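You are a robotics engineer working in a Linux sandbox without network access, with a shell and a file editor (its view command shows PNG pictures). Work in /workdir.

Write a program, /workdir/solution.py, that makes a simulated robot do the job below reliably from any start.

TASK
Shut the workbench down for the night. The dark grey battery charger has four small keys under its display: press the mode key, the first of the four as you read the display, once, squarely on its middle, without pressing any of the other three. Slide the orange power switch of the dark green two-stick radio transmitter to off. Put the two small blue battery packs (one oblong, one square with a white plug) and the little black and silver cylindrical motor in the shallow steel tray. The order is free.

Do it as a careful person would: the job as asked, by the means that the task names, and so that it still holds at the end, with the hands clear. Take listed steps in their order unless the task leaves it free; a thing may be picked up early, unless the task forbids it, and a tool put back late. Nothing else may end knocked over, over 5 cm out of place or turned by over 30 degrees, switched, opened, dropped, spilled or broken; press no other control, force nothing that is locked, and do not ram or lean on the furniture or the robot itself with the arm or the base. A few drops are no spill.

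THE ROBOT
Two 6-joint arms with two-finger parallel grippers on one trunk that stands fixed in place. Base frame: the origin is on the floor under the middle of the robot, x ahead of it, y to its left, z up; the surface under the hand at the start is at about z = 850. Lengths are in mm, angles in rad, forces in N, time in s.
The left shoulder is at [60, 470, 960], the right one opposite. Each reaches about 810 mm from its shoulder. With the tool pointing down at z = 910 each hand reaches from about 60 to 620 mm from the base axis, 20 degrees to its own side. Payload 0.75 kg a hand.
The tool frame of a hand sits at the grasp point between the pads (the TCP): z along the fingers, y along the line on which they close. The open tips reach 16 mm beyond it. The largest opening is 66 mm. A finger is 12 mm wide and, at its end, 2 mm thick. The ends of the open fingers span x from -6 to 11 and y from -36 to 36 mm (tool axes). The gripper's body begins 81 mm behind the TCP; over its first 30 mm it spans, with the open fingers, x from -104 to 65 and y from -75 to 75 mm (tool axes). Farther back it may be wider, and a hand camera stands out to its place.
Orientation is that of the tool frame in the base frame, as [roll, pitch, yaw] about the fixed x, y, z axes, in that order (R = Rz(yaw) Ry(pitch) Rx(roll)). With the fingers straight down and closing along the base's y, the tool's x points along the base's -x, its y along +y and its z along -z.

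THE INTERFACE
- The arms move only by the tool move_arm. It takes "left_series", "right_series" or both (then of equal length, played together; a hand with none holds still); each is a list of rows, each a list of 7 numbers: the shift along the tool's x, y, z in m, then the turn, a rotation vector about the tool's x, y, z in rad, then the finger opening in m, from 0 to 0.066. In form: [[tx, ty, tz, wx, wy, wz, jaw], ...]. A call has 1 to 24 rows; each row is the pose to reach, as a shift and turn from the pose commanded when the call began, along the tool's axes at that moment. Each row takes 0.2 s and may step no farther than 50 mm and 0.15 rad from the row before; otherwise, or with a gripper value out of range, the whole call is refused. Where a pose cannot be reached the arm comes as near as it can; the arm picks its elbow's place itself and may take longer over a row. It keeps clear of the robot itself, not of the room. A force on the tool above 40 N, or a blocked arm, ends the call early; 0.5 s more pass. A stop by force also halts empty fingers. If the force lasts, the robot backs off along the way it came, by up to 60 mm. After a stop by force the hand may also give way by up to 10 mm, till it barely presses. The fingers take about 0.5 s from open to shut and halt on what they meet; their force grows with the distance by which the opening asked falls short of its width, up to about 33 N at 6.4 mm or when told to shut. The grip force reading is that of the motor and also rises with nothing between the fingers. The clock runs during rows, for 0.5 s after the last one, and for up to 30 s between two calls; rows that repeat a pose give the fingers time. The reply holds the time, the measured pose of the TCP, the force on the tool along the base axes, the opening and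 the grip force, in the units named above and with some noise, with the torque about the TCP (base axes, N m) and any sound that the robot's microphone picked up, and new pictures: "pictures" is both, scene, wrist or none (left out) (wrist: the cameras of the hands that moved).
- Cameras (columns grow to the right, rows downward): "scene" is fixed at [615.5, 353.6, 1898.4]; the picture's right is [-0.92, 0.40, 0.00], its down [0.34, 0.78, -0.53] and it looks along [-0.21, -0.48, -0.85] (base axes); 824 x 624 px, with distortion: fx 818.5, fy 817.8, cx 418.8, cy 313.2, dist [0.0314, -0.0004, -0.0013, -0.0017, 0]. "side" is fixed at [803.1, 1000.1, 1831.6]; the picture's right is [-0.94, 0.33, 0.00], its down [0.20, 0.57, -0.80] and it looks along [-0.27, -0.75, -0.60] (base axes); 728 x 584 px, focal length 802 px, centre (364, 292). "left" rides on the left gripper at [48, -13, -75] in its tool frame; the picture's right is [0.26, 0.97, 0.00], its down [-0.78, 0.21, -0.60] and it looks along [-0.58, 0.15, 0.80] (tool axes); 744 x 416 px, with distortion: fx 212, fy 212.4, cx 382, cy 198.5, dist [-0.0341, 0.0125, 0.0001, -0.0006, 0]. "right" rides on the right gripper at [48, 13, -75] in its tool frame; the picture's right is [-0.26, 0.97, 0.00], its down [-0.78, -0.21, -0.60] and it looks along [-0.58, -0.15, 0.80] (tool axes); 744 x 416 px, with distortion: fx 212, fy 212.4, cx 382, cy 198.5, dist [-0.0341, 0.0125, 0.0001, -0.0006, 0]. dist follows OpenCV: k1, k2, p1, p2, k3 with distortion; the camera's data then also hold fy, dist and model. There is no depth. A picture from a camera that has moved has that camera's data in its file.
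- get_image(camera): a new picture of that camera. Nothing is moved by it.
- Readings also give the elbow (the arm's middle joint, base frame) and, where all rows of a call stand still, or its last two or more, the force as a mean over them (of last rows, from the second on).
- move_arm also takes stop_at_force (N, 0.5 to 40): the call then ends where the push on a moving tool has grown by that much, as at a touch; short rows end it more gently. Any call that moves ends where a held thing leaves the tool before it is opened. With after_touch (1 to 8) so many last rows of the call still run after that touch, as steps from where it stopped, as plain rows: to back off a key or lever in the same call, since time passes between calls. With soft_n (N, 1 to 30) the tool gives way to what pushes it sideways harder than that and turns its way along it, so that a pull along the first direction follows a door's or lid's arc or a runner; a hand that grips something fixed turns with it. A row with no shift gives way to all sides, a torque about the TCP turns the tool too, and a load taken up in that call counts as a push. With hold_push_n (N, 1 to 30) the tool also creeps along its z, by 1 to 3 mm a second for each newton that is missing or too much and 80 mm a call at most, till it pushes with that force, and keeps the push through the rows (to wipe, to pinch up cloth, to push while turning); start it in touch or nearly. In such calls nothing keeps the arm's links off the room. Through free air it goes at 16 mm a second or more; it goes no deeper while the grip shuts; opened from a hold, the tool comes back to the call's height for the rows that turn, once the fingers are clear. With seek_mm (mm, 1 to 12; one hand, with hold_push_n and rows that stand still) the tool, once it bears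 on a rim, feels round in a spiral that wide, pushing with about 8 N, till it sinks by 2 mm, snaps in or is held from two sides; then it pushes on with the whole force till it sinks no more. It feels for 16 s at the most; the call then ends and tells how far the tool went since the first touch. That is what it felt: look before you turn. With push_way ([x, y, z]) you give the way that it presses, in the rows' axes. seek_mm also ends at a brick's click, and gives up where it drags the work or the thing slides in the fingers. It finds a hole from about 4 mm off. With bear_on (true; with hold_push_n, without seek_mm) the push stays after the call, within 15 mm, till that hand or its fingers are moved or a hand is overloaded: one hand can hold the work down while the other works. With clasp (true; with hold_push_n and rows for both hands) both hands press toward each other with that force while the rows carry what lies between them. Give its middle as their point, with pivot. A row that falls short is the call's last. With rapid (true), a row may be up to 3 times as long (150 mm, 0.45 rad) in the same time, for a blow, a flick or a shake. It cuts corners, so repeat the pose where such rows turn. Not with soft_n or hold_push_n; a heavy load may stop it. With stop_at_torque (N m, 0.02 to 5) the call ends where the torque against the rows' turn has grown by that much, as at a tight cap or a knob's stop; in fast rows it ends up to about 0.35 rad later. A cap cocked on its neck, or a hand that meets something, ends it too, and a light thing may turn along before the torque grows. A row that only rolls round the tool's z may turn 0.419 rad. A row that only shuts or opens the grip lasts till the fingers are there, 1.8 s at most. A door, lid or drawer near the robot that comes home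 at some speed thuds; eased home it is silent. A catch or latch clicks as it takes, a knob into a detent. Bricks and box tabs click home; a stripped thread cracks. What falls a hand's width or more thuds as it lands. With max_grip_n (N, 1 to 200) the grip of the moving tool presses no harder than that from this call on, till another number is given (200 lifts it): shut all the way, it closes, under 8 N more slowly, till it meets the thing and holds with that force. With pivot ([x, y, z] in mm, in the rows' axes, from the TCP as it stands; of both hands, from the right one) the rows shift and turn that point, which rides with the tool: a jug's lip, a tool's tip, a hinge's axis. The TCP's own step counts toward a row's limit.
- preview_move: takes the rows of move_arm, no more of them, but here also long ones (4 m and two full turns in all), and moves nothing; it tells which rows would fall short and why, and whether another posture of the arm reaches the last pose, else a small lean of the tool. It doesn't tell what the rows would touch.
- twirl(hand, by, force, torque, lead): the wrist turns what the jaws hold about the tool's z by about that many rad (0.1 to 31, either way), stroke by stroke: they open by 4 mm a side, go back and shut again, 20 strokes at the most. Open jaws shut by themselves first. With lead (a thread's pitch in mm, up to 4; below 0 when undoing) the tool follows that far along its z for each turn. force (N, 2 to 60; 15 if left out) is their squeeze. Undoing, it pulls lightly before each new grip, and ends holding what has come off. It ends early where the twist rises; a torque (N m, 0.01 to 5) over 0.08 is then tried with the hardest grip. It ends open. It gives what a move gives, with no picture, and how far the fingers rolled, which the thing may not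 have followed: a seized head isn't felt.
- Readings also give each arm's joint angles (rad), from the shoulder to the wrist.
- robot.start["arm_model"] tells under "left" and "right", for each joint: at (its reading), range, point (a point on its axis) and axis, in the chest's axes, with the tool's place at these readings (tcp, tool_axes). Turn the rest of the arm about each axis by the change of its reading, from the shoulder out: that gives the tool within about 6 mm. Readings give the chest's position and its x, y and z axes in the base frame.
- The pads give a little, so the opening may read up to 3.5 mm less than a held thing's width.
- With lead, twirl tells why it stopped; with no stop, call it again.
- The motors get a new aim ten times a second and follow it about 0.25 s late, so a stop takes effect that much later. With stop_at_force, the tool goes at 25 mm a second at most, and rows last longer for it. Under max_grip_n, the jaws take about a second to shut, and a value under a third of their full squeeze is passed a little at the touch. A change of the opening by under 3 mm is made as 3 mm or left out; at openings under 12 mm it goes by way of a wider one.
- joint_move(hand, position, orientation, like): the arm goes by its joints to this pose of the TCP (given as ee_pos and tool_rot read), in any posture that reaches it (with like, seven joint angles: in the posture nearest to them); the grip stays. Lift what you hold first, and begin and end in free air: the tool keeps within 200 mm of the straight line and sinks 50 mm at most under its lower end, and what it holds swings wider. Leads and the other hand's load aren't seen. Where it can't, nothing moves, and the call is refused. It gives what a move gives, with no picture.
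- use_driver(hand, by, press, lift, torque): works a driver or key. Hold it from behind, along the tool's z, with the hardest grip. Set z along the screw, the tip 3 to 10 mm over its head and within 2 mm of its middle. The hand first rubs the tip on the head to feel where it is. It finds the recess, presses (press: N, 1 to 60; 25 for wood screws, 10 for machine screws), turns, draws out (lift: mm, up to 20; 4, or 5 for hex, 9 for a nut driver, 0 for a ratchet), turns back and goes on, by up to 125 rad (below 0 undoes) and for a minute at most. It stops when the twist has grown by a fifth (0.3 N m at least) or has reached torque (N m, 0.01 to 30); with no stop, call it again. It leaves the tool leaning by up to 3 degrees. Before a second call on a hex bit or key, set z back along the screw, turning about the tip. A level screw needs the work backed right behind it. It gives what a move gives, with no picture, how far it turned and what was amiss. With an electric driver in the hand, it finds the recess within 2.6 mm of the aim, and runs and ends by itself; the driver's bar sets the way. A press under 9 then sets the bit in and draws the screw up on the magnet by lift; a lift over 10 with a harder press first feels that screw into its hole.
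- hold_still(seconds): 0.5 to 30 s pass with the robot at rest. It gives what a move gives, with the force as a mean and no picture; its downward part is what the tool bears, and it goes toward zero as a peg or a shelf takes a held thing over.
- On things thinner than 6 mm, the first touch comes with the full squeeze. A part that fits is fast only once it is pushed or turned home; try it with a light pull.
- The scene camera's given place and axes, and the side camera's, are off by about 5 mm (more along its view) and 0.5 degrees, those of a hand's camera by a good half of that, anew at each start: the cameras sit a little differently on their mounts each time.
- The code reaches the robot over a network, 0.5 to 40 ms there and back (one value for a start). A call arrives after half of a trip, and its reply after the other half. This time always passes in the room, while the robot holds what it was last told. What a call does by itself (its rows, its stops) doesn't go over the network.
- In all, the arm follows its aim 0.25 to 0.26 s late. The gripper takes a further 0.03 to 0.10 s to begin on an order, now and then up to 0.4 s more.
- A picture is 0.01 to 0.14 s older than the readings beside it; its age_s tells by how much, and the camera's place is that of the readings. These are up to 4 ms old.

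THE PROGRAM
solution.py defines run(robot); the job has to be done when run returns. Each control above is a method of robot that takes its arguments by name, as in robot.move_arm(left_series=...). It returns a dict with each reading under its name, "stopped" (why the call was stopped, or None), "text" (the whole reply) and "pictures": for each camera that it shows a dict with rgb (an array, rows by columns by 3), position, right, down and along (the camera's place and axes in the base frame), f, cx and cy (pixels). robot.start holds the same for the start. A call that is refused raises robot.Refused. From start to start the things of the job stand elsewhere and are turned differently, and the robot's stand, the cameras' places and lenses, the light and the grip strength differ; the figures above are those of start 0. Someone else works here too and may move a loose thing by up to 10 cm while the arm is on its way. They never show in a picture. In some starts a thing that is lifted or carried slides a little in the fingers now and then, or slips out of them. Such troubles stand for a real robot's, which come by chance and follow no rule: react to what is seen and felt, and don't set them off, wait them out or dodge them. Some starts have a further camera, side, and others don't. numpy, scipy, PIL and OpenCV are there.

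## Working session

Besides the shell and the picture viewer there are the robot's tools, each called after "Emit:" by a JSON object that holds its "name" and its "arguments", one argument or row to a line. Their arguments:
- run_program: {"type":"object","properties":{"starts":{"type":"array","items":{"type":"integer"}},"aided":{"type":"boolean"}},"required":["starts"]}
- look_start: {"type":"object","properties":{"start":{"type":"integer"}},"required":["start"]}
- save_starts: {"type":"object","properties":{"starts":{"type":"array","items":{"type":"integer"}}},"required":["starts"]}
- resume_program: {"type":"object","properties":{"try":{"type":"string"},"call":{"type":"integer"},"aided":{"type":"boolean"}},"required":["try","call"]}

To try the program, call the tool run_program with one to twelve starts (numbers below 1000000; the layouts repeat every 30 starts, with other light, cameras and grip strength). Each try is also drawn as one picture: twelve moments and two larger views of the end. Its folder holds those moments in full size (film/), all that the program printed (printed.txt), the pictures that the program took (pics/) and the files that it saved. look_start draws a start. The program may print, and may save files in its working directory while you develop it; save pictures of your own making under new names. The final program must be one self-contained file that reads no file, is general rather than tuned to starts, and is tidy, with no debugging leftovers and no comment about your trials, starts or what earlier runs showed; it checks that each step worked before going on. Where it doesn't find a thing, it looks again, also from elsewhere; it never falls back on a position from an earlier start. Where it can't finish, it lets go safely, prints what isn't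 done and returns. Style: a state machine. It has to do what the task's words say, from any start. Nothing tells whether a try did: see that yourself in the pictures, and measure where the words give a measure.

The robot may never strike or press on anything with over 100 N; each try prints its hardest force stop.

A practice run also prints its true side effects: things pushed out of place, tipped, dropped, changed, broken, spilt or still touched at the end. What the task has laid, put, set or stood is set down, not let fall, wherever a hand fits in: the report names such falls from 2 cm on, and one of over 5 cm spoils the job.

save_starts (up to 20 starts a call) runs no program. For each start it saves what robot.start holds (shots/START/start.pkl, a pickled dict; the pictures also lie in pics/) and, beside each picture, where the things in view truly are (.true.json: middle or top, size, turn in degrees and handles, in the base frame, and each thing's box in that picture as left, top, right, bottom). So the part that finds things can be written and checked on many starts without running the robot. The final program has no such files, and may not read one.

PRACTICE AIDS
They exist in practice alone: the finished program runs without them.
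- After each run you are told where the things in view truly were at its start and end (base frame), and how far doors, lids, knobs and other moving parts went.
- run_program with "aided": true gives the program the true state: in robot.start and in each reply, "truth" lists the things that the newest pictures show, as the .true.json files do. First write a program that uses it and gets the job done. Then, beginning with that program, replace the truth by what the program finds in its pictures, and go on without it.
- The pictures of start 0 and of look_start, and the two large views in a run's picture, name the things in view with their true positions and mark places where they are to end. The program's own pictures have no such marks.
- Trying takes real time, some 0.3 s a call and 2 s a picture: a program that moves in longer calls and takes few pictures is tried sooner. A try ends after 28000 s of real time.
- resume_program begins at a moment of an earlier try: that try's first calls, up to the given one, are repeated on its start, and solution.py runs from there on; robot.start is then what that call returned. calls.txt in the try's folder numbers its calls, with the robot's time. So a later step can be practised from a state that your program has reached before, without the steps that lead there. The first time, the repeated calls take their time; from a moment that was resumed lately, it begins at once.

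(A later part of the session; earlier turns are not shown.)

```bash
cd /workdir/dev; cat p4_find.py p5_plan.py
```

```text
# ---------------------------------------------------------------------------------------------- finding things

def disc(middle, radius):
    angle = np.linspace(0, 2 * np.pi, 24, endpoint=False)
    return np.array(middle, float) + radius * np.c_[np.cos(angle), np.sin(angle), 0 * angle]


def roller(start, end, radius):
    """A cylinder that lies along x."""
    return np.vstack([disc((0, 0, x), radius) for x in (start, end)])[:, ::-1]


@dataclass
class Fit:
    """Where a stencil fits best, and how well (1 at best)."""
    position: np.ndarray
    yaw: float
    score: float

    def to_base(self, points):
        return self.position + np.asarray(points, float) @ turn(2, self.yaw).T

    def to_own(self, points):
        return (points - self.position) @ turn(2, self.yaw)


def stencil(patches, yaw, eye, cell, half):
    """Convex patches, each painted 1, 0 or -1, as an eye sees them on the level plane through their origin."""
    picture = np.zeros((2 * half + 1,) * 2, np.float32)
    for corners, value in patches:
        points = corners @ turn(2, yaw).T
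        flat = (eye + (points - eye) * (eye[2] / (eye[2] - points[:, 2:])))[:, :2] / cell + half
        cv2.fillConvexPoly(picture, cv2.convexHull(np.rint(flat * 16).astype(np.int32)), float(value), shift=4)
    return picture / np.where(picture > 0, max((picture > 0).sum(), 1), max((picture < 0).sum(), 1)).astype(np.float32)


def match(views, layers, middle, reach, cell, yaws, allowed=None):
    """Slides and turns a stencil over the level plane round middle; all its layers have to agree with their cues.

    Over a wide reach the stencil is drawn as from straight above, over a short one as each view sees it.
    The score is that of the part in sight.
    """
    half = int(1.35 * max(np.linalg.norm(c, axis=1).max() for _, patches in layers for c, _ in patches) / cell)
    cues = {cue for cue, _ in layers}
    steps = [np.arange(-n, n + 1) * cell for n in (np.ones(2) * reach / cell).astype(int) + half]
    plane = middle + np.stack([*np.meshgrid(*steps), np.zeros((len(steps[1]), len(steps[0])))], -1)
    inner = np.s_[half:-half, half:-half]
    pixels = [view.project(plane) for view in views]
    weights = np.array([sample(view.clear, at) * view.sharpness(plane) for view, at in zip(views, pixels)])
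    weights = (weights / (weights.sum(0) + 0.005)).astype(np.float32)
    evidence = [(view.position - middle, {cue: sample(view.cues()[cue], at) * weight for cue in cues})
                for view, at, weight in zip(views, pixels, weights)]
    if np.max(reach) > 40:
        evidence = [(1e6 * UP, {cue: sum(flat[cue] for _, flat in evidence) for cue in cues})]
    usable = True if allowed is None else allowed(plane[inner])
    best = Fit(middle, 0.0, 0.0)
    for yaw in yaws:
        score = usable * np.prod([np.maximum(sum(
            cv2.matchTemplate(flat[cue], stencil(patches, yaw, eye, cell, half), cv2.TM_CCORR)
            for eye, flat in evidence), 0) for cue, patches in layers], axis=0) ** (1 / len(layers))
        at = np.unravel_index(score.argmax(), score.shape)
        if score[at] > best.score:
            best, (row, column) = Fit(plane[inner][at], yaw, float(score[at])), at
    if best.score:
        used = sum(np.abs(stencil(patches, best.yaw, evidence[0][0], cell, half)) for _, patches in layers)
        seen = weights.sum(0)[row:row + 2 * half + 1, column:column + 2 * half + 1]
        best.score /= max(np.average(seen, weights=used), 0.4)
    return best


@dataclass
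class Shape:
    """A thing's looks and the boxes that it fills, round a point at the given height over the bench."""
    height: float
    layers: list
    least: float
    boxes: tuple = ()
    grips: tuple = ()
    from_afar: list = None
    cell: float = 0.5
    step: float = deg(15)

    def search(self, views, middle, reach, allowed=None):
        """The likeliest place in a wide area."""
        return match(views, self.from_afar or self.layers, np.r_[middle[:2], BENCH_Z + self.height], reach, 1.5,
                     np.arange(0, 2 * np.pi, self.step), allowed)

    def settle(self, views, fit, any_way=False, allowed=None):
        """The exact place near a rough one, from the views that show it largest."""
        views = sorted(views, key=lambda view: -view.sharpness(fit.position) * view.sees(fit.position)[0])[:4]
        yaws = np.arange(0, 2 * np.pi, self.step) if any_way else fit.yaw + self.step * np.arange(-2, 3)
        fit = match(views, self.layers, fit.position, 14, 2 * self.cell, yaws, allowed)
        return match(views, self.layers, fit.position, 4, self.cell, fit.yaw + self.step * np.linspace(-0.8, 0.8, 13),
                     allowed)


def outline(middle, size, band=4):
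    return [(block(middle, np.add(size, (2 * band, 2 * band, 0))), -1), (block(middle, size), 1)]


def on_panel(u, v, rise=0.0):
    """Points of the charger's sloping panel: u along the keys and v up the slope from the mode key's middle."""
    u, v, rise = np.broadcast_arrays(u, v, rise)
    return np.stack([v, -u, rise], -1) @ turn(1, -PANEL_SLOPE).T


def panel_patch(left, right, low, high):
    return on_panel([left, right, right, left], [low, low, high, high])


def key_square(number, half):
    return panel_patch(KEY_PITCH * number - half, KEY_PITCH * number + half, -half, half)


def key_frames(*numbers):
    """The lines printed round the charger's keys: red for the mode key, green for the last one."""
    return [(key_square(n, half), value) for half, value in ((10.4, -1), (8.4, 1), (7.1, -1), (5, 0)) for n in numbers]


PANEL_SLOPE, KEY_PITCH, KEY_RISE = deg(25.7), 18.1, 2.7
CHARGER = Shape(
    32.5, [("red print", key_frames(0)), ("green print", key_frames(3)), ("print", key_frames(0, 1, 2, 3))], 0.05,
    from_afar=[("red print", [(panel_patch(-18, 45, -10, 18), -1), (key_square(0, 8.5), 1)]),
               ("green print", [(panel_patch(9, 72, -10, 18), -1), (key_square(3, 8.5), 1)]),
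               ("print", [(panel_patch(-22, 76, -12, 18), -1), (panel_patch(-9, 63, -13, 18), 1)]),
               ("grey", [(panel_patch(-30, 80, -12, 24), 1)]),
               ("ground", [(block((-42, -27, -30), (16, 100, 0)), 1)])],
    cell=0.25, step=deg(6))

# The transmitter's origin lies midway between its sticks; the switch slides along x, and is off far from them.
SWITCH_ON, SWITCH_OFF, KNOB_SIZE = -28.5, -38.5, np.array([9.0, 12.0, 7.0])
KNOB = Shape(42, [("orange", outline((0, 0, 0), KNOB_SIZE, 3))], 0.5, cell=0.25)
TRANSMITTER_FACE = [
    *(("pale", [(disc((0, y, 0), radius), value) for radius, value in ((33, -1), (28, 1), (22, -1), (12, 0))])
      for y in (-46.5, 46.5)),
    ("orange", outline((-33, 0, 3), (20, 12, 0), 14))]
TRANSMITTER = Shape(
    38.5, TRANSMITTER_FACE, 0.3,
    boxes=(((-18, 0, -19), (150, 172, 38)), ((70, 0, -15), (32, 96, 20)),
           ((0, -46.5, 18), (12, 12, 36)), ((0, 46.5, 18), (12, 12, 36))),
    from_afar=[*TRANSMITTER_FACE,
               ("ground", [(block((-18, 0, 0), (190, 210, 0)), 1), (block((-18, 0, 0), (146, 168, 0)), -1)])],
    step=deg(6))

TRAY_INSIDE, TRAY_FLOOR, TRAY_RIM = np.array([121.0, 76.0]), 2.0, 20.0
TRAY = Shape(
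    10, [("steel", [(block((0, 0, 0), (140, 96, 20)), -1),
                    (np.vstack([block((0, 0, 10), (128, 84, 0)), block((0, 0, -10), (123, 78, 0))]), 1),
                    (block((0, 0, 0), (100, 56, 0)), 0)])], 0.6,
    boxes=(*(((x, 0, 0), (4, 84, 20)) for x in (-62.5, 62.5)), *(((0, y, 0), (129, 4, 20)) for y in (-40, 40))),
    cell=0.75, step=deg(6))


def motor_ring(x):
    return "red", [(block((x - 2, 0, 6.5), (13, 9, 0)), -1), (block((x, 0, 6.5), (5, 9, 0)), 0),
                   (block((x, 0, 6.5), (2, 9, 0)), 1)]


# A grip is the direction in which the fingers close, the least and the greatest width there, and a cost.
ITEMS = {
    "square pack": Shape(
        5.5, [("blue", outline((0, 0, 0), (29.5, 20.5, 11)))], 0.45,
        boxes=(((0, 0, 0), (30, 21, 11)), ((0, 0, 2), (18, 41, 6))),
        grips=((0, 29.5, 30, 0), (np.pi / 2, 20, 41, 30))),
    "oblong pack": Shape(
        5, [("blue", outline((1.2, 0, 0), (35.5, 23, 10)) + [(block((4, 0, 5), (25, 19, 0)), 0)])], 0.45,
        boxes=(((0, 0, 0), (38, 23, 10)),),
        grips=((np.pi / 2, 23, 23, 0), (0, 38, 38, 8))),
    "motor": Shape(
        7.5, [("metal", [(roller(-15, 15, 11.5), -1), (roller(-10.5, 10.5, 7.5), 1), (block((5.5, 0, 4), (4.5, 15, 6)), 0)]),
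              ("metal", [(block((17, 0, 0), (7, 14, 0)), -1), (roller(13, 21, 2.5), 0), (roller(13, 20, 1), 1)]),
              motor_ring(5.5)], 0.4,
        boxes=(((0, 0, 0), (21, 15, 15)), ((15, 0, 0), (10, 3, 3))),
        grips=((np.pi / 2, 14, 16, 0), (0, 20, 41, 40)),
        from_afar=[("metal", [(roller(-14.5, 14.5, 11.5), -1), (roller(-10.5, 10.5, 7.5), 1)]),
                   ("ground", [(roller(-22, 22, 17), 1), (roller(-13.5, 13.5, 10), 0)])]),
}
# On the tray's steel, the motor stands out by its red ring alone.
IN_TRAY = {**ITEMS, "motor": Shape(
    9.5, [motor_ring(0), ("steel", [(block((0, 0, 3), (16, 24, 0)), 1), (block((0, 0, 5), (6, 16, 0)), 0)])], 0.42,
    boxes=(((0, 0, 0), (32, 16, 15)),))}


def spot(shapes, views, middle, reach, allowed, doubt=1.0):
    """Finds those of the named shapes that lie in an area, each at a place of its own."""
    found, sought = {}, dict(shapes)

    def vacant(places):
        taken = [np.linalg.norm((places - fit.position)[..., :2], axis=-1) < 16 for fit in found.values()]
        return allowed(places) & ~np.any(taken, axis=0)

    while sought:
        fits = {name: shape.settle(views, shape.search(views, middle, reach, vacant), True, vacant)
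                for name, shape in sought.items()}
        name = max(fits, key=lambda n: fits[n].score)
        if fits[name].score >= doubt * sought.pop(name).least:
            found[name] = fits[name]
    return found


# ---------------------------------------------------------------------------------------------- planning

HOVER, CARRY = 50.0, TRAY_RIM + 10
# Stages on the way to the key: how far out along its normal, and the shift along the tool's axes.
KEY_APPROACH = ((16, np.array([0, 0, -55])), (16, np.array([-20, 0, -8])), (14, np.zeros(3)))


def strain(q):
    """A cost for nearly stretched elbows, where friction shows as a large force."""
    return 60 * short_of(0.55, q[..., 2])


def reachable(*postures):
    return np.flatnonzero(~np.isnan(sum(postures)).any(-1))


def plan_look(arm, point, distance, way):
    """The cheapest safe posture from which the hand camera sees a point along a certain way, and its cost."""
    heading, lean, roll, farther = combinations(deg(np.arange(-90, 91, 18)), deg(np.arange(0, 61, 12)),
                                                deg(np.arange(-180, 180, 20)), [1, 1.25, 1.6])
    R = tool_frame(heading, lean, roll)
    sight = R @ unit(PAD + [12, 0, 0] - arm.seat)
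    q = arm.posture(R, point - R @ arm.seat - (distance * farther)[:, None] * sight)
    k = reachable(q)
    if not k.size:
        return None, np.inf
    gap = arm.clearance(q[k], hand_points(OPEN)[::2])
    ray = point - sight[k, None] * np.arange(60, 200, 10)[:, None]
    hidden = np.minimum(short_of(8, arm.room.distance(ray)), 12).sum(1)
    cost = (angle_between(sight[k], way) + 40 * (farther[k] - 1) + 0.25 * hidden + 0.5 * strain(q[k])
            + 4 * np.abs(q[k] - arm.q).max(1) + 2 * short_of(35, gap) + np.where(gap < 18, np.inf, 0))
    return q[k[cost.argmin()]], cost.min()


@dataclass
class Grasp:
    """A pose in which the fingers stand on either side of an item; load and middle are the item in tool axes."""
    arm: Arm
    name: str
    R: np.ndarray
    tcp: np.ndarray
    widths: tuple
    opening: float
    load: np.ndarray
    middle: np.ndarray
    cost: float


def plan_grasps(arm, name, fit):
    """The ways in which an arm can take an item, the best first."""
    shape, grasps = ITEMS[name], []
    surface = fit.to_base(np.vstack([box_surface(*box, pitch=7) for box in shape.boxes]))
    flip, lean, tilt = combinations([0, np.pi], deg(np.arange(-36, 37, 6)), deg([-10, 0, 10]))
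    for (direction, least, most, dislike), spare in ((grip, spare) for grip in shape.grips for spare in (16, 8)):
        R = turn(2, fit.yaw + direction + flip - np.pi / 2) @ turn(0, tilt) @ turn(1, np.pi - lean)
        tips, tcp = tip_points(most + spare), fit.position - R @ PAD
        lowest = (tips @ flipped(R))[..., 2].min(1) + tcp[:, 2]
        tcp = tcp + R[..., 2] * ((fit.position[2] - shape.height + 1.5 - lowest) / R[:, 2, 2])[:, None]
        stages = [arm.posture(R, tcp + by) for by in (0, -HOVER * R[..., 2], CARRY * UP)]
        k = reachable(*stages)
        if not k.size:
            continue
        body = np.min([arm.clearance(q[k], hand_points(most + spare, -25), name) for q in stages], axis=0)
        fingers = arm.room.distance(tips @ flipped(R[k]) + tcp[k, None], name).min(1)
        cost = (dislike + (16 - spare) + 0.3 * np.degrees(np.abs(lean[k])) + 1.2 * np.degrees(np.abs(tilt[k]))
                + 2 * short_of(20, body) + 6 * short_of(4, fingers) + strain(stages[2][k])
                + 3 * np.abs(stages[1][k] - arm.q).max(1))
        grasps += [Grasp(arm, name, R[i], tcp[i], (least, most), most + spare, (surface - tcp[i]) @ R[i],
                         (fit.position - tcp[i]) @ R[i], c) for i, c in zip(k[body > 0], cost[body > 0])]
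    return sorted(grasps, key=lambda grasp: grasp.cost)


@dataclass
class Delivery:
    """The path that carries an item to above a free place in the tray, and the pose in which it is let go."""
    path: np.ndarray
    R: np.ndarray
    tcp: np.ndarray
    cost: float


def plan_delivery(grasp, R0, tcp0, tray):
    """From a pose at carrying height to the best place in the tray, with the item kept level; None if there is none."""
    arm, room = grasp.arm, grasp.arm.room
    spin, u, v = combinations(deg(np.arange(-180, 181, 15)), np.arange(-42, 43, 6.0), np.arange(-24, 25, 6.0))
    R = turn(2, spin) @ R0
    place = tray.to_base(np.c_[u, v, 0 * u])
    tcp = place - R @ grasp.middle
    tcp[:, 2] = grasp.tcp[2] + TRAY_FLOOR
    down, above = arm.posture(R, tcp), arm.posture(R, tcp + CARRY * UP)
    k = reachable(down, above)
    if not k.size:
        return None
    low = np.vstack([grasp.load[::2], tip_points(grasp.widths[1] + 6)[::3]])
    margin = room.distance(low @ flipped(R[k]) + tcp[k, None], grasp.name).min(1)
    kept = tray.position + 16 * unit((arm.chain.shoulder - tray.position) * [1, 0, 0])
    crowding = 0.25 * short_of(50, np.linalg.norm(place[k] - kept, axis=1)) * (grasp.name != "motor")
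    cost = 4 * short_of(5, margin) + 0.3 * short_of(12, margin) + crowding + 1.5 * np.abs(spin[k]) + strain(above[k])
    for i, c in sorted(zip(k[margin > 0], cost[margin > 0]), key=lambda pair: pair[1])[:60:2]:
        body = arm.clearance(down[i], hand_points(grasp.opening, -25), grasp.name)
        path = plan_carry(grasp, R0, tcp0, spin[i], tcp[i] + (CARRY - TRAY_FLOOR) * UP) if body > 8 else None
        if path is not None:
            return Delivery(path, R[i], tcp[i], c)
    return None


def plan_carry(grasp, R0, tcp0, spin, tcp1):
    """A level path for a held item: straight if that is clear, else round or, at last, over what is in the way."""
    arm = grasp.arm
    share = np.linspace(0, 1, 30)[:, None]
    R = turn(2, share[:, 0] * spin) @ R0
    start, end = tcp0 + R0 @ grasp.middle, tcp1 + R[-1] @ grasp.middle
    aside = np.cross(UP, unit(end - start + [1e-6, 0, 0]))
    for swerve, rise in ((0, 0), (35, 0), (-35, 0), (70, 0), (-70, 0), (110, 0), (-110, 0), (0, 18)):
        bow = np.sin(np.pi * share) ** 0.7 * (swerve * aside + rise * UP)
        path = arm.posture(R, start + share * (end - start) + bow - R @ grasp.middle)
        if np.isnan(path).any() or np.abs(np.diff(path, axis=0)).max() > 0.6:
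            continue
        gaps = np.minimum(arm.clearance(path, hand_points(grasp.widths[1], -25), grasp.name) - 7,
                          arm.clearance(path, np.vstack([grasp.load, tip_points(grasp.widths[1])]), grasp.name))
        if gaps.min() > min(7, gaps[0] - 1):
            return path
    return None


def plan_fetch(arms, name, fit, tray):
    """The grasp that makes taking an item and setting it in the tray easiest; None if there is none."""
    best, lowest = None, np.inf
    for arm in arms:
        failed = set()
        for grasp in plan_grasps(arm, name, fit)[:80]:
            slant = tuple(np.round(grasp.R[2], 2))
            if grasp.cost >= lowest or slant in failed:
                continue
            delivery = plan_delivery(grasp, grasp.R, grasp.tcp + CARRY * UP, tray)
            if delivery is None:
                failed.add(slant)
            elif grasp.cost + delivery.cost < lowest:
                best, lowest = grasp, grasp.cost + delivery.cost
                if delivery.cost < 14:
                    break
    return best


def plan_slide(arm, radio, knob):
    """Tool axes, and the places of the TCP before and after the closed fingertips have pushed the switch off."""
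    lean, tilt, flip = combinations(deg(np.arange(-12, 25, 4)), deg(np.arange(-24, 25, 4)), [0, np.pi])
    R = turn(2, radio.yaw) @ turn(0, tilt) @ tool_frame(0, lean, flip)
    edge = np.where(flip[:, None] == 0, [9.0, 0, TIP], [-2.0, 0, TIP])
    start, end = (radio.to_base([x + KNOB_SIZE[0] / 2, knob[1], 0]) + 2.5 * UP - np.einsum("nij,nj->ni", R, edge)
                  for x in (knob[0] + 6, SWITCH_OFF))
    stages = [arm.posture(R, tcp) for tcp in (start, end, start + HOVER * UP)]
    k = reachable(*stages)
    if not k.size:
        return None, np.inf
    body = np.min([arm.clearance(q[k], hand_points(0, -20)) for q in stages], axis=0)
    cost = np.degrees(np.abs(lean[k]) + 0.6 * np.abs(tilt[k])) + 4 * flip[k] + 3 * short_of(18, body) + strain(stages[2][k])
    i = k[cost.argmin()]
    return (R[i], start[i], end[i]), cost.min()


def key_normal(panel):
    return panel.to_base(on_panel(0, 0, 1)) - panel.position


def press_place(R, panel):
    """The place of the TCP at which the closed fingertips' foremost corner lies on the middle of the mode key."""
    slope = flipped(R) @ key_normal(panel)
    corner = PAD - np.clip(8 * slope, -1, 1) * [4.5, 1, 0]
    return panel.to_base(on_panel(0, 0, KEY_RISE)) - np.einsum("...ij,...j->...i", R, corner)


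def plan_press(arm, panel):
    """Tool axes that meet the key as squarely as reach and surroundings allow, and their cost."""
    normal = key_normal(panel)
    R = tool_frame(*combinations(panel.yaw + deg(np.arange(-60, 61, 4)), deg(np.arange(20, 66, 2)),
                                 deg(np.arange(-180, 180, 10))))
    R = R[np.abs(R[..., 0] @ normal) > 0.15]
    tcp = press_place(R, panel)
    stages = [arm.posture(R, tcp), *(arm.posture(R, tcp + out * normal + R @ by) for out, by in KEY_APPROACH)]
    k = reachable(*stages)
    if not k.size:
        return None, np.inf
    crowding = np.max([arm.crowding(q[k], hand_points(0, -40)) for q in stages], axis=0)
    tips = tip_points(0) @ flipped(R[k]) + tcp[k, None]
    next_key = panel.to_base(on_panel(KEY_PITCH - 5.8, np.linspace(-5, 5, 5), KEY_RISE))
    beside = np.linalg.norm(tips[:, :, None] - next_key, axis=-1).min((1, 2))
    cost = (0.5 * angle_between(R[k, :, 2], -normal) + 0.6 * angle_between(R[k] @ (PAD - arm.seat), -normal)
            + 1.5 * crowding + 2 * short_of(8, beside) + 0.5 * strain(stages[0][k]))
    return R[k[cost.argmin()]], cost.min()
```

```bash
cd /workdir/dev; cat p6_job.py tail.py
```

```text
# ---------------------------------------------------------------------------------------------- the job

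# Place of the TCP, then heading, lean and roll in degrees, for the right hand; the left one mirrors them.
SURVEY = [(280, -330, 1110, 0, 0, 0), (300, -130, 1110, 50, 10, 30), (390, -30, 1115, 70, 25, 110),
          (520, -160, 1115, 20, 38, 145), (370, -290, 1150, -5, 25, 0), (430, -480, 1115, 30, 15, -60),
          (560, -330, 1120, 25, 42, -145)]
PARKED = (260, -600, 1130, -30, 0, 0)
NEAR_BENCH, FAR_BENCH = (np.array([420, -50]), (200, 520)), (np.array([700, -50]), (170, 520))
WAYS = [-UP, np.array([0.4, 0.4, -1]), np.array([0.4, -0.4, -1]), np.array([-0.3, 0, -1])]
# What to look at, and along which way, in the charger's own axes.
CHARGER_LOOKS = [((0, 0, 0), (0.5, -0.2, -0.8)), ((-70, -10, -30), (0, -0.1, -1)), ((-70, 0, -30), (0, 0.4, -1)),
                 ((-60, 0, 0), (0.3, 0, -1))]
SHAPES = {"tray": TRAY, "transmitter": TRANSMITTER, **ITEMS}
STIFFNESS = np.array([110.0, 110.0, 110.0, 30.0, 30.0, 30.0])
ATTEMPTS = 6


class Job:
    """The state machine: each state is a method that does one step, checks it, and returns the next state."""

    def __init__(self, robot):
        self.robot, self.room = robot, Room()
        self.arms = [Arm(robot, side, self.room) for side in ("right", "left")]
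        self.calibration = Calibration(self.arms)
        self.fits, self.not_charger = {}, []
        self.attempts = dict.fromkeys([*ITEMS, "switch", "key"], 0)
        self.done, self.carried = set(), set()
        self.task = self.grasp = self.delivery = self.plan = self.panel = None
        self.holding = False

    def run(self):
        state = self.survey
        while state:
            try:
                state = state()
            except (Trouble, self.robot.Refused) as trouble:
                print(f"{self.task}: {trouble}")
                state = None if state == self.finish else self.choose if state == self.recover else self.recover
        left = [task for task in self.attempts if task not in self.done]
        print("Not done: " + ", ".join(left) if left else "The workbench is shut down.")

    # ------------------------------------------------------------------ moving and looking

    def station(self, x, y, z, heading, lean, roll, **options):
        mirror = 1 if self.arm.side == "right" else -1
        R = tool_frame(deg(heading * mirror), deg(lean), deg(roll * mirror))
        self.arm.travel(self.arm.chain.inverse(R, np.array([x, y * mirror, z])), **options)

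    def use(self, arm):
        """Works with this arm from now on, with the other one out of the way."""
        if arm is not self.arm:
            self.station(*PARKED)
            self.arm = arm

    def glance(self):
        view = self.arm.view()
        self.calibration.add(view, 8)
        self.room.carve(view)
        return view

    def look(self, point, distance, way, arms=None):
        """Brings a hand camera to bear on a point."""
        plans = [(*plan_look(arm, point, distance, way), arm) for arm in arms or self.arms]
        q, cost, arm = min(plans, key=lambda plan: plan[1] + 15 * (plan[2] is not self.arm))
        if np.isinf(cost):
            raise Trouble("no safe place to look from")
        self.use(arm)
        arm.jaw = OPEN
        arm.travel(q, pictures="wrist")
        return self.glance()

    def note(self, name, fit):
        self.fits[name] = fit
        self.room.note(name, fit, SHAPES[name].boxes)

    def in_tray(self, places, margin=0.0):
        return (np.abs(self.fits["tray"].to_own(places)[..., :2]) < TRAY_INSIDE / 2 + margin).all(-1)

    def open_to(self, name):
        """Where a thing may lie: not where another one is known to be."""
        def allowed(places):
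            good = np.ones(places.shape[:-1], bool)
            if name in ITEMS:
                for other in self.fits.keys() & ITEMS.keys() - {name}:
                    good &= np.linalg.norm((places - self.fits[other].position)[..., :2], axis=-1) > 16
                if "transmitter" in self.fits:
                    good &= (np.abs(self.fits["transmitter"].to_own(places)[..., :2] - [-18, 0]) > [75, 86]).any(-1)
                if "tray" in self.fits and name == "motor":
                    good &= ~self.in_tray(places, 6)
            return good
        return allowed

    def still_there(self, name, view):
        """Tells whether the view shows a thing about where it was, and notes its exact place."""
        old = self.fits[name]
        new = SHAPES[name].settle([view], old)
        same = (new.score > max(SHAPES[name].least, 0.72 * old.score)
                and np.linalg.norm(new.position - old.position) < 13)
        print(name, "%.2f -> %.2f" % (old.score, new.score), (new.position - old.position)[:2]) if not same or new.score < 0.9 * old.score or np.linalg.norm(new.position - old.position) > 3 else 0
        if same:
            self.note(name, new)
        return same

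    def relocate(self, name):
        """Finds a thing in a close view: near its last place, or else wherever a new round of looks shows it."""
        for attempt, way in enumerate(WAYS):
            if attempt == 2 or name not in self.fits:
                self.take_stock(self.tour(8), [name])
            if name not in self.fits:
                continue
            for _ in range(2):
                last = self.fits[name].position
                view = self.look(last, 210, way)
                fit = spot({name: SHAPES[name]}, [view], last, 150, self.open_to(name)).get(name)
                if fit is None:
                    break
                self.note(name, fit)
                if np.linalg.norm(fit.position - last) < 40:
                    self.room.update()
                    return view
        raise Trouble(f"the {name} is not to be seen")

    def tour(self, search):
        """Views of the whole bench from both hands."""
        views = []
        for arm in self.arms[::-1]:
            self.use(arm)
            arm.jaw = OPEN
            for station in SURVEY:
                self.station(*station, pictures="wrist")
                views.append(arm.view())
                self.calibration.add(views[-1], search)
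        return views

    def take_stock(self, views, names):
        for group in (("tray", "transmitter"), ("square pack", "oblong pack"), ("motor",)):
            sought = {name: SHAPES[name] for name in group if name in names}
            for name, fit in spot(sought, views, *NEAR_BENCH, self.open_to(group[0]), doubt=0.4).items():
                self.note(name, fit)

    # ------------------------------------------------------------------ states: in general

    def survey(self):
        self.task = "survey"
        for arm in self.arms:
            arm.anchor()
        views = self.tour(26)
        if self.calibration.polish() > 0.01:
            raise Trouble("the views of the bench don't agree")
        for view in views:
            self.room.carve(view)
        self.take_stock(views, SHAPES)
        self.seek_charger(views)
        self.room.update()
        return self.check_tray

    def choose(self):
        waiting = [task for task, count in self.attempts.items() if task not in self.done and count < ATTEMPTS]
        if not waiting:
            return self.finish
        self.task = min(waiting, key=lambda task: self.attempts[task] // 3)
        self.attempts[self.task] += 1
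        return {"switch": self.find_switch, "key": self.find_key}.get(self.task, self.find_item)

    def recover(self):
        """Lets go of what the hand still holds, low over where it is, and draws the hand back."""
        arm = self.arm
        if self.holding and arm.opening > 6:
            arm.shift((self.grasp.tcp[2] + TRAY_FLOOR - arm.point(np.zeros(3))[2]) * UP, 10, free=False)
            arm.grip(arm.opening + 8)
        self.holding = False
        arm.follow(np.linspace(arm.q, arm.q - [0, 0.12, 0, 0, 0, 0], 8), 15)
        return self.check_tray if self.task in ITEMS else self.choose

    def finish(self):
        self.station(*PARKED)

    # ------------------------------------------------------------------ states: packs and motor

    def check_tray(self):
        """Looks where the tray stands, and which of the things that the hand has carried lie in it."""
        view = self.relocate("tray")
        found = spot({name: IN_TRAY[name] for name in self.carried}, [view], self.fits["tray"].position, 70,
                     lambda places: self.in_tray(places, -6))
        print("in tray", found)
        for name, fit in found.items():
            self.fits[name] = fit
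            self.room.note(name, fit, IN_TRAY[name].boxes)
        self.done = (self.done - self.carried) | set(found)
        return self.choose

    def find_item(self):
        self.relocate(self.task)
        return self.hover

    def hover(self):
        name, planned = self.task, self.fits[self.task]
        self.grasp = grasp = plan_fetch(self.arms, name, planned, self.fits["tray"])
        if grasp is None:
            self.look(planned.position, 200, WAYS[self.attempts[name] % len(WAYS)])
            raise Trouble("no clear way to take it to the tray")
        self.use(grasp.arm)
        self.arm.jaw = grasp.opening
        self.arm.travel(self.arm.posture(grasp.R, grasp.tcp - HOVER * grasp.R[:, 2]), pictures="wrist")
        if not self.still_there(name, self.glance()):
            raise Trouble("it is no longer where it was")
        now = self.fits[name]
        spin = turn(2, now.yaw - planned.yaw)
        grasp.R, grasp.tcp = spin @ grasp.R, now.position + spin @ (grasp.tcp - planned.position)
        return self.take_hold

    def take_hold(self):
        arm, grasp = self.arm, self.grasp
        arm.home_in(grasp.R, grasp.tcp - 24 * grasp.R[:, 2], 2.0, pace=15)
        arm.line(grasp.R, grasp.tcp, 8, free=False, pictures="wrist")
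        arm.grip(0)
        if not grasp.widths[0] - 4.5 < arm.opening < grasp.widths[1] + 2:
            width = arm.opening
            arm.grip(grasp.opening)
            raise Trouble(f"the fingers closed to {width:.0f} mm")
        self.holding = True
        self.carried.add(self.task)
        arm.line(grasp.R, grasp.tcp + CARRY * UP, 10, pictures="wrist")
        return self.carry

    def carry(self):
        arm = self.arm
        for _ in range(4):
            R, tcp = arm.chain.forward(arm.q)
            tcp[2] = self.grasp.tcp[2] + CARRY
            self.delivery = plan_delivery(self.grasp, R, tcp, tray := self.fits["tray"])
            if self.delivery is None:
                break
            arm.follow(self.delivery.path, 22, pictures="wrist")
            view = arm.view()
            if self.still_there("tray", view):
                self.delivery.tcp += self.fits["tray"].position - tray.position
                return self.set_down
            fit = spot({"tray": TRAY}, [view], tray.position, 130, self.open_to("tray")).get("tray")
            if fit is None:
                break
            self.note("tray", fit)
        raise Trouble("no way into the tray from here")

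    def set_down(self):
        arm, R, tcp = self.arm, self.delivery.R, self.delivery.tcp
        arm.home_in(R, tcp + (CARRY - 6) * UP, 2.0)
        arm.line(R, tcp - UP, 7, free=False)
        if arm.opening < self.grasp.widths[0] - 6:
            raise Trouble("it is no longer between the fingers")
        arm.grip(arm.opening + 8)
        self.holding = False
        spin = R @ self.grasp.R.T
        old = self.fits[self.task]
        self.note(self.task, Fit(tcp + R @ self.grasp.middle, old.yaw + np.arctan2(spin[1, 0], spin[0, 0]), old.score))
        arm.line(R, tcp + CARRY * UP, 10)
        return self.check_tray

    # ------------------------------------------------------------------ states: transmitter

    def knob_place(self, view):
        radio = self.fits["transmitter"]
        knob = KNOB.settle([view], Fit(radio.to_base([-33, 0, 3.5]), radio.yaw, 0))
        print("knob", radio.to_own(knob.position), knob.score)
        if knob.score < KNOB.least:
            raise Trouble("the switch is not to be seen")
        return radio.to_own(knob.position)

    def find_switch(self):
        knob = self.knob_place(self.relocate("transmitter"))
        if knob[0] < SWITCH_OFF + 2:
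            self.done.add("switch")
            return self.choose
        plans = [(*plan_slide(arm, self.fits["transmitter"], knob), arm) for arm in self.arms]
        self.plan, cost, arm = min(plans, key=lambda plan: plan[1])
        if np.isinf(cost):
            raise Trouble("it is out of reach")
        self.use(arm)
        return self.slide_switch

    def slide_switch(self):
        arm, planned = self.arm, self.fits["transmitter"]
        R, start, end = self.plan
        arm.travel(arm.posture(R, start + HOVER * UP), pictures="wrist")
        if not self.still_there("transmitter", self.glance()):
            raise Trouble("the transmitter is no longer where it was")
        radio = self.fits["transmitter"]
        start, end = (radio.to_base(planned.to_own(place)) for place in (start, end))
        arm.grip(0)
        arm.home_in(R, start + 12 * UP, 1.5, pace=15)
        arm.home_in(R, start, 1.0, pace=6, pictures="wrist")
        arm.line(R, end + 4 * unit(end - start), 4, free=False, pictures="wrist")
        print("slide", radio.to_own(arm.point(np.zeros(3))) - radio.to_own(end))
        arm.line(R, start + 4 * UP, 10)
        arm.line(R, start + HOVER * UP, 20)
        return self.choose

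    # ------------------------------------------------------------------ states: charger

    def seek_charger(self, views):
        def allowed(places):
            near = [np.linalg.norm((places - fit.position)[..., :2], axis=-1) < 130 for fit in self.fits.values()]
            near += [np.linalg.norm((places - place)[..., :2], axis=-1) < 40 for place in self.not_charger]
            return ~np.any(near, axis=0)
        self.panel = CHARGER.search(views, *FAR_BENCH, allowed)

    def sight_panel(self, view, depth, least):
        """Finds the keys anew in a view; with depth, at the distance at which their pattern has the right size."""
        fit = CHARGER.settle([view], self.panel)
        ray = unit(fit.position - view.position)
        fits = [match([view], CHARGER.layers, fit.position + farther * ray, 1.5, CHARGER.cell,
                      fit.yaw + deg(np.arange(-1, 1.1, 0.5))) for farther in np.arange(-depth, depth + 0.1)]
        fit = max(fits, key=lambda f: f.score)
        print("panel", fit, "%.0f" % np.linalg.norm(fit.position - view.position))
        if fit.score > least:
            self.panel = fit
            self.room.open_cone(fit.position, view.position)
        return fit.score > least

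    def display(self, view):
        """What the charger's display shows, as seen from straight above it."""
        u, v = np.meshgrid(np.arange(-6, 61, 0.5), np.arange(29, 42, 0.5))
        text = sample(view.rgb[..., 1], view.project(self.panel.to_base(on_panel(u, v))))
        return blur(text, 1) - blur(text, 5)

    def find_key(self):
        """Sees the keys from near by, and the room in front of them from above."""
        arm = min(self.arms, key=lambda a: np.linalg.norm(a.chain.shoulder - self.panel.position))
        seen = False
        for target, way in CHARGER_LOOKS:
            view = self.look(self.panel.to_base(target), 200, turn(2, self.panel.yaw) @ way, [arm])
            if not seen:
                self.panel = max(self.panel, CHARGER.search([view], self.panel.position, 60), key=lambda f: f.score)
            seen |= self.sight_panel(view, 0, CHARGER.least)
            self.room.update()
        if not seen:
            self.not_charger.append(self.panel.position)
            self.seek_charger(self.tour(8))
            raise Trouble("the keys are not to be seen")
        self.plan, cost = plan_press(arm, self.panel)
        print("press cost", cost)
        if np.isinf(cost):
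            raise Trouble("it is out of reach")
        return self.aim_at_key

    def aim_at_key(self):
        arm, R = self.arm, self.plan
        arm.grip(0)
        for stage, (out, by) in enumerate(KEY_APPROACH[:2]):
            tcp = press_place(R, self.panel) + out * key_normal(self.panel) + R @ by
            if stage == 0:
                arm.travel(arm.posture(R, tcp), pictures="wrist")
            else:
                arm.line(R, tcp, 10, pictures="wrist")
            if not self.sight_panel(arm.view(), 6, 2.5 * CHARGER.least):
                raise Trouble("the keys are not to be seen from close by")
        tcp, normal = press_place(R, self.panel), key_normal(self.panel)
        for _ in range(6):
            arm.line(R, tcp + 14 * normal, 10)
            arm.line(R, tcp + 4 * normal, 4, pictures="wrist")
            print("aim", (arm.point(PAD) - tcp - R @ PAD) @ turn(2, self.panel.yaw) @ turn(1, -PANEL_SLOPE))
            if np.linalg.norm(np.cross(arm.point(PAD) - tcp - R @ PAD, normal)) < 0.7:
                return self.press_key
        raise Trouble("the fingertips don't come to rest over the key")

    def press_key(self):
        """Creeps along the key's axis till the tips touch, then adds force alone, till the key clicks."""
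        arm, normal = self.arm, key_normal(self.panel)
        R, tcp = arm.chain.forward(arm.q)
        creep = arm.chain.inverse(R, tcp - normal) - arm.q
        per_newton = arm.chain.levers(arm.q, arm.point(PAD)) @ -normal / 1000 / STIFFNESS
        before, force = self.display(arm.view()), 0
        for step in range(1, 20):
            sunk = (tcp - arm.point(np.zeros(3))) @ normal
            if self.clicked() or force > 9 or sunk > 10:
                break
            force += force > 0 or sunk < step - 3
            arm.send(np.tile(arm.sent + (0.7 * per_newton if force else creep), (2, 1)))
        print("press", step, force, (arm.point(PAD) - press_place(self.plan, self.panel) - self.plan @ PAD) @ turn(2, self.panel.yaw) @ turn(1, -PANEL_SLOPE))
        clicked = self.clicked()
        arm.send(np.tile(arm.read - 5.5 * per_newton, (3, 1)), pictures="wrist")
        alike = cv2.matchTemplate(self.display(arm.view()), before[3:-3, 3:-3], cv2.TM_CCOEFF_NORMED).max()
        print("alike", alike)
        if clicked or self.clicked() or alike < 0.7:
            self.done.add("key")
        for out, by in KEY_APPROACH[::-2]:
            arm.line(R, press_place(self.plan, self.panel) + out * normal + R @ by, 12)
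        if "key" not in self.done:
            raise Trouble("it neither clicked nor changed the display")
        return self.choose

    def clicked(self):
        return "click" in str(self.arm.reply.get("heard"))


def run(robot):
    Job(robot).run()


import pickle as _pk, time as _tm, traceback as _tb, builtins as _bi
np.set_printoptions(precision=1,suppress=True,linewidth=170)
SKIP=[]; MAXREC=2; STATE={'ev':[]}; _P=[]
def print(*a):
    _bi.print('[%d]'%(len(_P[0].log)-1),*a)
Fit.__repr__=lambda f:'%s %.0f %.2f'%(f.position,np.degrees(f.yaw),f.score)
class _Log:
    def __init__(s,robot): s._r=robot; s.start=robot.start; s.Refused=robot.Refused; s.log=[('start',{},robot.start)]
    def __getattr__(s,n):
        def f(**kw):
            r=getattr(s._r,n)(**kw); s.log.append((n,kw,r))
            if 'job' in STATE: STATE.setdefault('errs',{})[len(s.log)-1]=[a.error for a in STATE['job'].arms]
            if r.get('stopped'): print('STOP',r['stopped'][:200])
            for l in r['text'].split('\n'):
                if 'sound' in l or 'micro' in l or 'heard' in l: print(l[:200])
            return r
        return f
def _trace(name):
    f=getattr(Job,name)
    def g(s,*a,**k):
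        STATE['ev'].append((len(_P[0].log)-1,name,s.task,dict(fits={n:(x.position,x.yaw,x.score) for n,x in s.fits.items()},panel=s.panel and (s.panel.position,s.panel.yaw,s.panel.score),plan=s.plan,err=[x.error for x in s.arms],grasp=s.grasp and (s.grasp.arm.side,s.grasp.R,s.grasp.tcp,s.grasp.cost),deliv=s.delivery and (s.delivery.R,s.delivery.tcp,s.delivery.cost))))
        if name=='recover':
            STATE['n']=STATE.get('n',0)+1
            if STATE['n']>MAXREC: raise KeyError('dev abort')
        return f(s,*a,**k)
    setattr(Job,name,g)
for _n in 'survey choose recover finish find_item hover take_hold carry set_down check_tray find_switch slide_switch find_key aim_at_key press_key'.split():
    if hasattr(Job,_n): _trace(_n)
def run(robot):
    p=_Log(robot); _P[:]=[p]; t=_tm.process_time(); j=STATE['job']=Job(p); j.done|=set(SKIP)
    try: j.run()
    except Exception: print(_tb.format_exc()[-1200:])
    finally:
        del STATE['job']; STATE['err']=[a.error for a in j.arms]; STATE['free']=np.packbits(j.room.free)
        print('cpu %.0f'%(_tm.process_time()-t)); _pk.dump((p.log,STATE),open('log.pkl','wb'))
```

```bash
cd /workdir/dev; cat model.py rp.py ev.py gap.py n7.py n9.py; ls ../runs
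```

```text
from lib import *
def box(c,s,R=np.eye(3),d=5):
    g=[np.linspace(-a/2,a/2,max(2,int(a/d)+1)) for a in s]; P=np.stack(np.meshgrid(*g),-1).reshape(-1,3)
    P=P[(np.abs(np.abs(P)-np.array(s)/2)<1e-6).any(1)]; return P@R.T+c
def cyl(c,r,w,ax,d=4):
    ax=np.array(ax,float); ax/=np.linalg.norm(ax); u=np.cross(ax,[0.3,0.1,1]); u/=np.linalg.norm(u); v=np.cross(ax,u); P=[]
    for t in np.linspace(-w/2,w/2,int(w/d)+2):
        for rr in ([r] if abs(t)<w/2-1e-6 else np.linspace(1,r,int(r/d)+1)):
            for a in np.linspace(0,2*np.pi,int(6.3*rr/d)+2): P.append(c+ax*t+rr*(u*np.cos(a)+v*np.sin(a)))
    return np.array(P)
Rc=rotv([0.26,0,0]); ax=[0,.966,.259]
CAR=[cyl(np.array(c,float),29,22,ax) for c in ([-178,-68,83],[-178,-170,55],[-30,-68,83],[-30,-170,55])]
CAR+=[box([-100,-119,84],[235,50,30],Rc),box([-222,-119,80],[14,84,20],Rc),box([22,-119,84],[10,84,20],Rc),box([-81,-121,106],[36,50,24],Rc),box([-84,-56,120],[20,62,3],Rc),box([-69,-46,126],[11,16,7],Rc),box([-103,-66,105],[9,12,9],Rc),cyl(np.array([-102,-108,20.]),9,100,[0,0,1]),box([-102,-108,-25],[70,70,10])]
CAR+=[box([-79,-80,66],[12,12,30])]
HAND=[box([0,0,-86],[38,150,26]),box([0,0,-97],[66,110,4]),box([-3,0,-117],[52,48,40]),box([-78,0,-120],[48,44,26],rotv([0,np.radians(25),0])),box([-42,0,-127],[30,22,20]),box([0,0,-176],[40,52,80]),box([0,0,-65],[38,54,18]),box([1,0,-47],[56,54,16]),box([0,0,-25],[36,34,4])]
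def stalk(sg): return box([54,14*sg,-83],[16,16,16],np.array([[-0.26*sg,0.97,0],[-0.78,-0.21*sg,-0.6],[-0.58,-0.15*sg,0.8]]).T)
def overlay(cam,sets,crop=None,k=3):
    P=np.vstack(sets); uv=cam.proj(P); x0,y0=np.maximum(uv.min(0)-15,0).astype(int); x1,y1=(uv.max(0)+15).astype(int)
    im=cam.rgb[y0:y1,x0:x1]; k=600/max(im.shape[:2]); im=cv2.resize((255*(im/255.)**0.6).astype('u1'),None,fx=k,fy=k,interpolation=cv2.INTER_CUBIC)
    for S in sets:
        u=(cam.proj(S)-[x0,y0]+0.5)*k; cv2.polylines(im,[cv2.convexHull(u.astype('i4'))],True,(0,255,0),1)
    return im
if __name__=='__main__':
    ims=[]
    for i,c in ((0,'scene'),(24,'scene'),(8,'scene'),(25,'scene'),(10,'scene'),(22,'side')):
        s=load(i); k=np.array(truth(i)['charger mode key']['centre']); ims.append(overlay(Cam(s['pictures'][c]),[S+k for S in CAR]))
    a=grid(ims,3); ims=[]
    for i in (10,2,25):
        s=load(i); T=pose(s,'left'); ims.append(overlay(Cam(s['pictures']['scene']),[S@T[:3,:3].T+T[:3,3] for S in HAND+[stalk(-1),box([0,0,16],[10,70,1])]]))
    b=grid(ims,3); W=max(a.shape[1],b.shape[1]); show(np.vstack([np.pad(x,((0,0),(0,W-x.shape[1]),(0,0))) for x in (a,b)]))
import sys,pickle,glob,os,time,lib
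for f in sorted(glob.glob('/workdir/dev/p[0-9]_*.py')): exec(compile(open(f).read(),f,'exec'))
np.set_printoptions(precision=1,suppress=True,linewidth=190)
from lib import show,grid
def rebuild(run,polish_at=14,cache=True):
    """arms, room, views (with .call) from a run's log"""
    log,ST=pickle.load(open(f'/workdir/runs/{run}/log.pkl','rb'))
    class Rb: start=log[0][2]
    room=Room(); arms={s:Arm(Rb,s,room) for s in ('right','left')}; V=[]
    if 'err' in ST:
        for a,e in zip(arms.values(),ST['err']): a.error=e
    for i,(n,kw,r) in enumerate(log[1:],1):
        for s,a in arms.items():
            if s+'_ee_pos' in r: a.take(r)
            if 'errs' in ST: a.error=ST['errs'].get(max(i+1,20),ST['err'])[s=='left']
            if s in (r.get('pictures') or {}): v=View(a,r['pictures'][s]); v.call=i; v.opening=a.opening; V.append(v)
    st=int(run.split('start')[1]); TT=lib.truth(st%30)
    if 'truth' in log[0][2]: TT.update({t['name']:t for t in log[0][2]['truth'] if 'centre' in t})
    return arms,room,V,TT,log,ST
def crop(v,P,r=30,n=240,gamma=1):
    u=v.project(np.array([P],float))[0]; k=r*212/((P-v.position)@v.axes[:,2])
    M=np.array([[n/2/k,0,n/2-u[0]*n/2/k],[0,n/2/k,n/2-u[1]*n/2/k]]); im=cv2.warpAffine(v.rgb,M,(n,n),flags=cv2.INTER_CUBIC)
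    return (255*(im/255.)**gamma).astype('u1'),M
def hmap(room,k=2):
    h=np.where(room.solid.any(2),(room.solid*np.arange(1,43)).max(2),0)[::-1,::-1]
    im=cv2.applyColorMap((h*6).astype('u1'),cv2.COLORMAP_TURBO)[:,:,::-1].copy(); im[h==0]=0
    return cv2.resize(im,None,fx=k,fy=k,interpolation=cv2.INTER_NEAREST)

def at(V,i): return [v for v in V if v.call==i][0]
def fits_at(ST,i): return {n:Fit(*f) for n,f in [e for e in ST['ev'] if e[0]<=i][-1][3]['fits'].items()}
Fit.__repr__=lambda f:'%s %.0f %.2f'%(f.position,np.degrees(f.yaw),f.score)
import sys,pickle,numpy as np,cv2
from lib import show,grid
np.set_printoptions(precision=1,suppress=True,linewidth=190)
run=sys.argv[1]; log,ST=pickle.load(open(f'/workdir/runs/{run}/log.pkl','rb'))
if len(sys.argv)==2:
    print(' '.join('%d:%s'%(e[0],e[1]) for e in ST['ev']))
    print('pics',[i for i,(n,k,r) in enumerate(log) if r.get('pictures')])
else:
    ims=[]
    for i in map(int,sys.argv[2:]):
        for s,p in log[i][2]['pictures'].items():
            im=np.array(p['rgb']).copy(); cv2.putText(im,str(i),(5,25),0,0.9,(255,255,0),2); ims.append(cv2.resize(im,None,fx=.7,fy=.7,interpolation=cv2.INTER_AREA))
    show(grid(ims,3))
import sys,pickle,glob,lib,model
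for f in sorted(glob.glob('/workdir/dev/p[1-3]_*.py')): exec(open(f).read())
from scipy.spatial import cKDTree
np.set_printoptions(precision=0,suppress=True,linewidth=190)
def check(run,lim=12):
    log,ST=pickle.load(open(f'/workdir/runs/{run}/log.pkl','rb'))
    class Rb: start=log[0][2]
    A=Arm(Rb,'right',Room()); A.error=ST['err'][0]; e=ST['ev'][-1][3]
    K=np.array(lib.truth(int(run.split('start')[1])%30)['charger mode key']['centre']); 
    if e['panel'] and np.linalg.norm(e['panel'][0]-K)<20: K=e['panel'][0]
    tree=cKDTree(np.vstack(model.CAR)+K); out=[]
    for i,(n,kw,r) in enumerate(log[1:],1):
        if 'right_ee_pos' not in r: continue
        q0=A.read; A.take(r)
        if 'right_series' not in kw: continue
        rows=np.array(kw['right_series']); T=[lib.rowT(x) for x in rows]; R1,p1=A.chain.forward(A.read); E=np.eye(4); E[:3,:3]=R1; E[:3,3]=p1
        B=E@np.linalg.inv(T[-1]); T=np.array([B@t for t in T]); q=A.chain.inverse(T[:,:3,:3],T[:,:3,3]); q=q[~np.isnan(q).any(1)]; q=np.vstack([q0,q]); q=np.vstack([q,(q[1:]+q[:-1])/2])+A.error[:6]
        el,w,R,p=A.chain.links(q); H=hand_points(A.opening); P=H@flipped(R)+p[:,None]; F=el[:,None]+np.linspace(0,1,25)[:,None]*(w-el)[:,None]
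        d=tree.query(P,distance_upper_bound=60)[0]; f=tree.query(F,distance_upper_bound=90)[0].min()-26
        if min(d.min(),f)<lim: j=np.unravel_index(d.argmin(),d.shape); out.append('%d%s:%.0f/%.0f%s'%(i,[e[1] for e in ST['ev'] if e[0]<i][-1][:4],d.min(),f,H[j[1]]))
    print(run,*out[:8])
if __name__=='__main__':
    for r in sys.argv[1:]: check(r)
from rp import *
import model
from scipy.spatial import cKDTree
arms,room,V,TT,log,ST=rebuild('009_start19'); A=arms['right']; A.error=np.zeros(12)
H=np.vstack([h[::3] for h in model.HAND]+[model.stalk(1)[::2],finger_points(0,1,np.linspace(-74,-20,5)),finger_points(0,-1,np.linspace(-74,-20,5))]); H=H[::3]
for K in ([759,-212],[759,-262],[759,-312],[759,-362],[809,-312]):
    panel=Fit(np.r_[K,882.5],deg(8),1); n=key_normal(panel); tree=cKDTree(np.vstack(model.CAR)+panel.position)
    h,l,r=combinations(deg(np.arange(-52,53,4)),deg(np.arange(36,72,3)),deg(np.arange(-180,180,15))); R=tool_frame(h,l,r); tcp=press_place(R,panel); q=A.posture(R,tcp); k=reachable(q)
    e,w,Rk,p=A.chain.links(q[k]); P=H@flipped(Rk)+p[:,None]; F=e[:,None]+np.linspace(0,1,20)[:,None]*(w-e)[:,None]
    g=np.min([tree.query(P,distance_upper_bound=40)[0].min(1),tree.query(F,distance_upper_bound=70)[0].min(1)-26,P[...,2].min(1)-853],0)
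    off=np.degrees(np.arccos(-Rk[...,2]@n)); los=np.degrees(np.arccos(-(Rk@unit(PAD-A.seat))@n)); print(K)
    for rr in (-180,-150,-120,-90,-60,-30,0,30,60,90,120,150):
        m=np.flatnonzero(np.abs(np.degrees(r[k])-rr)<1); i=m[np.argmax(np.minimum(g[m],20)-0.15*off[m])]
        print('  r%d g%.0f o%.0f s%.0f h%.0f b%.2f'%(rr,g[i],off[i],los[i],np.degrees(h[k][i]),q[k][i,2]),end=';')
    print()
from rp import *
import model
from scipy.spatial import cKDTree
ims=[]; pics=[]
for run in sys.argv[1:]:
    arms,room,V,TT,log,ST=rebuild(run); ev=[e for e in ST['ev'] if e[1]=='aim_at_key'][0]; e=ev[3]; panel=Fit(*e['panel']); R=e['plan']; A=arms['right']; A.error=e['err'][0]
    room.free=np.unpackbits(ST['free']).reshape(Room.SHAPE)>0; room.hidden[:]=5; room.update(); K=panel.position; tree=cKDTree(np.vstack(model.CAR)+K)
    tcp=press_place(R,panel); q=A.posture(R,tcp); el,w,_,_=A.chain.links(q); H=hand_points(0,-30)@R.T+tcp; F=np.linspace(el,w,30)
    print(run,'z',R[:,2].round(2).tolist(),'x',R[:,0].round(2).tolist(),'hull hand %.0f fore %.0f | model hand %.0f fore %.0f'%(room.distance(H).min(),room.distance(F).min()-26,tree.query(H)[0].min(),tree.query(F)[0].min()-26),hand_points(0,-30)[tree.query(H)[0].argmin()],hand_points(0,-30)[room.distance(H).argmin()])
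    for z in (900,930,960,990):
        X,Y=np.meshgrid(K[0]+np.arange(60,-300,-1.5),K[1]+np.arange(160,-200,-1.5),indexing='ij'); d=room.distance(np.stack([X,Y,X*0+z],-1)); im=np.dstack([np.where(d<0,130,255)]*3).astype('u1')
        for C,c,t in ((np.vstack(model.CAR),(255,0,0),4),(np.vstack([H,F])-K,(0,0,255),15)):
            C=C[(np.abs(C[:,2]+K[2]-z)<t)&(C[:,0]>-298)]; im[((60-C[:,0])/1.5).astype(int),((160-C[:,1])/1.5).astype(int)]=c
        cv2.circle(im,(107,40),3,(0,200,0),-1); im[-1]=0; im[:,-1]=0; ims.append(im)
    pics+=[cv2.resize(v.rgb,(320,179),interpolation=cv2.INTER_AREA) for v in V if v.call<=ev[0]][-3:]
show(np.vstack([grid(ims,4),grid(pics,3)]))
003_start0
004_start0
005_start13
005_start3
005_start4
005_start8
006_start0
006_start19
006_start2
006_start9
007_start0
008_start0
009_start19
009_start2
009_start21
009_start25
010_start18
010_start19
010_start21
011_start18
011_start2
011_start21
```

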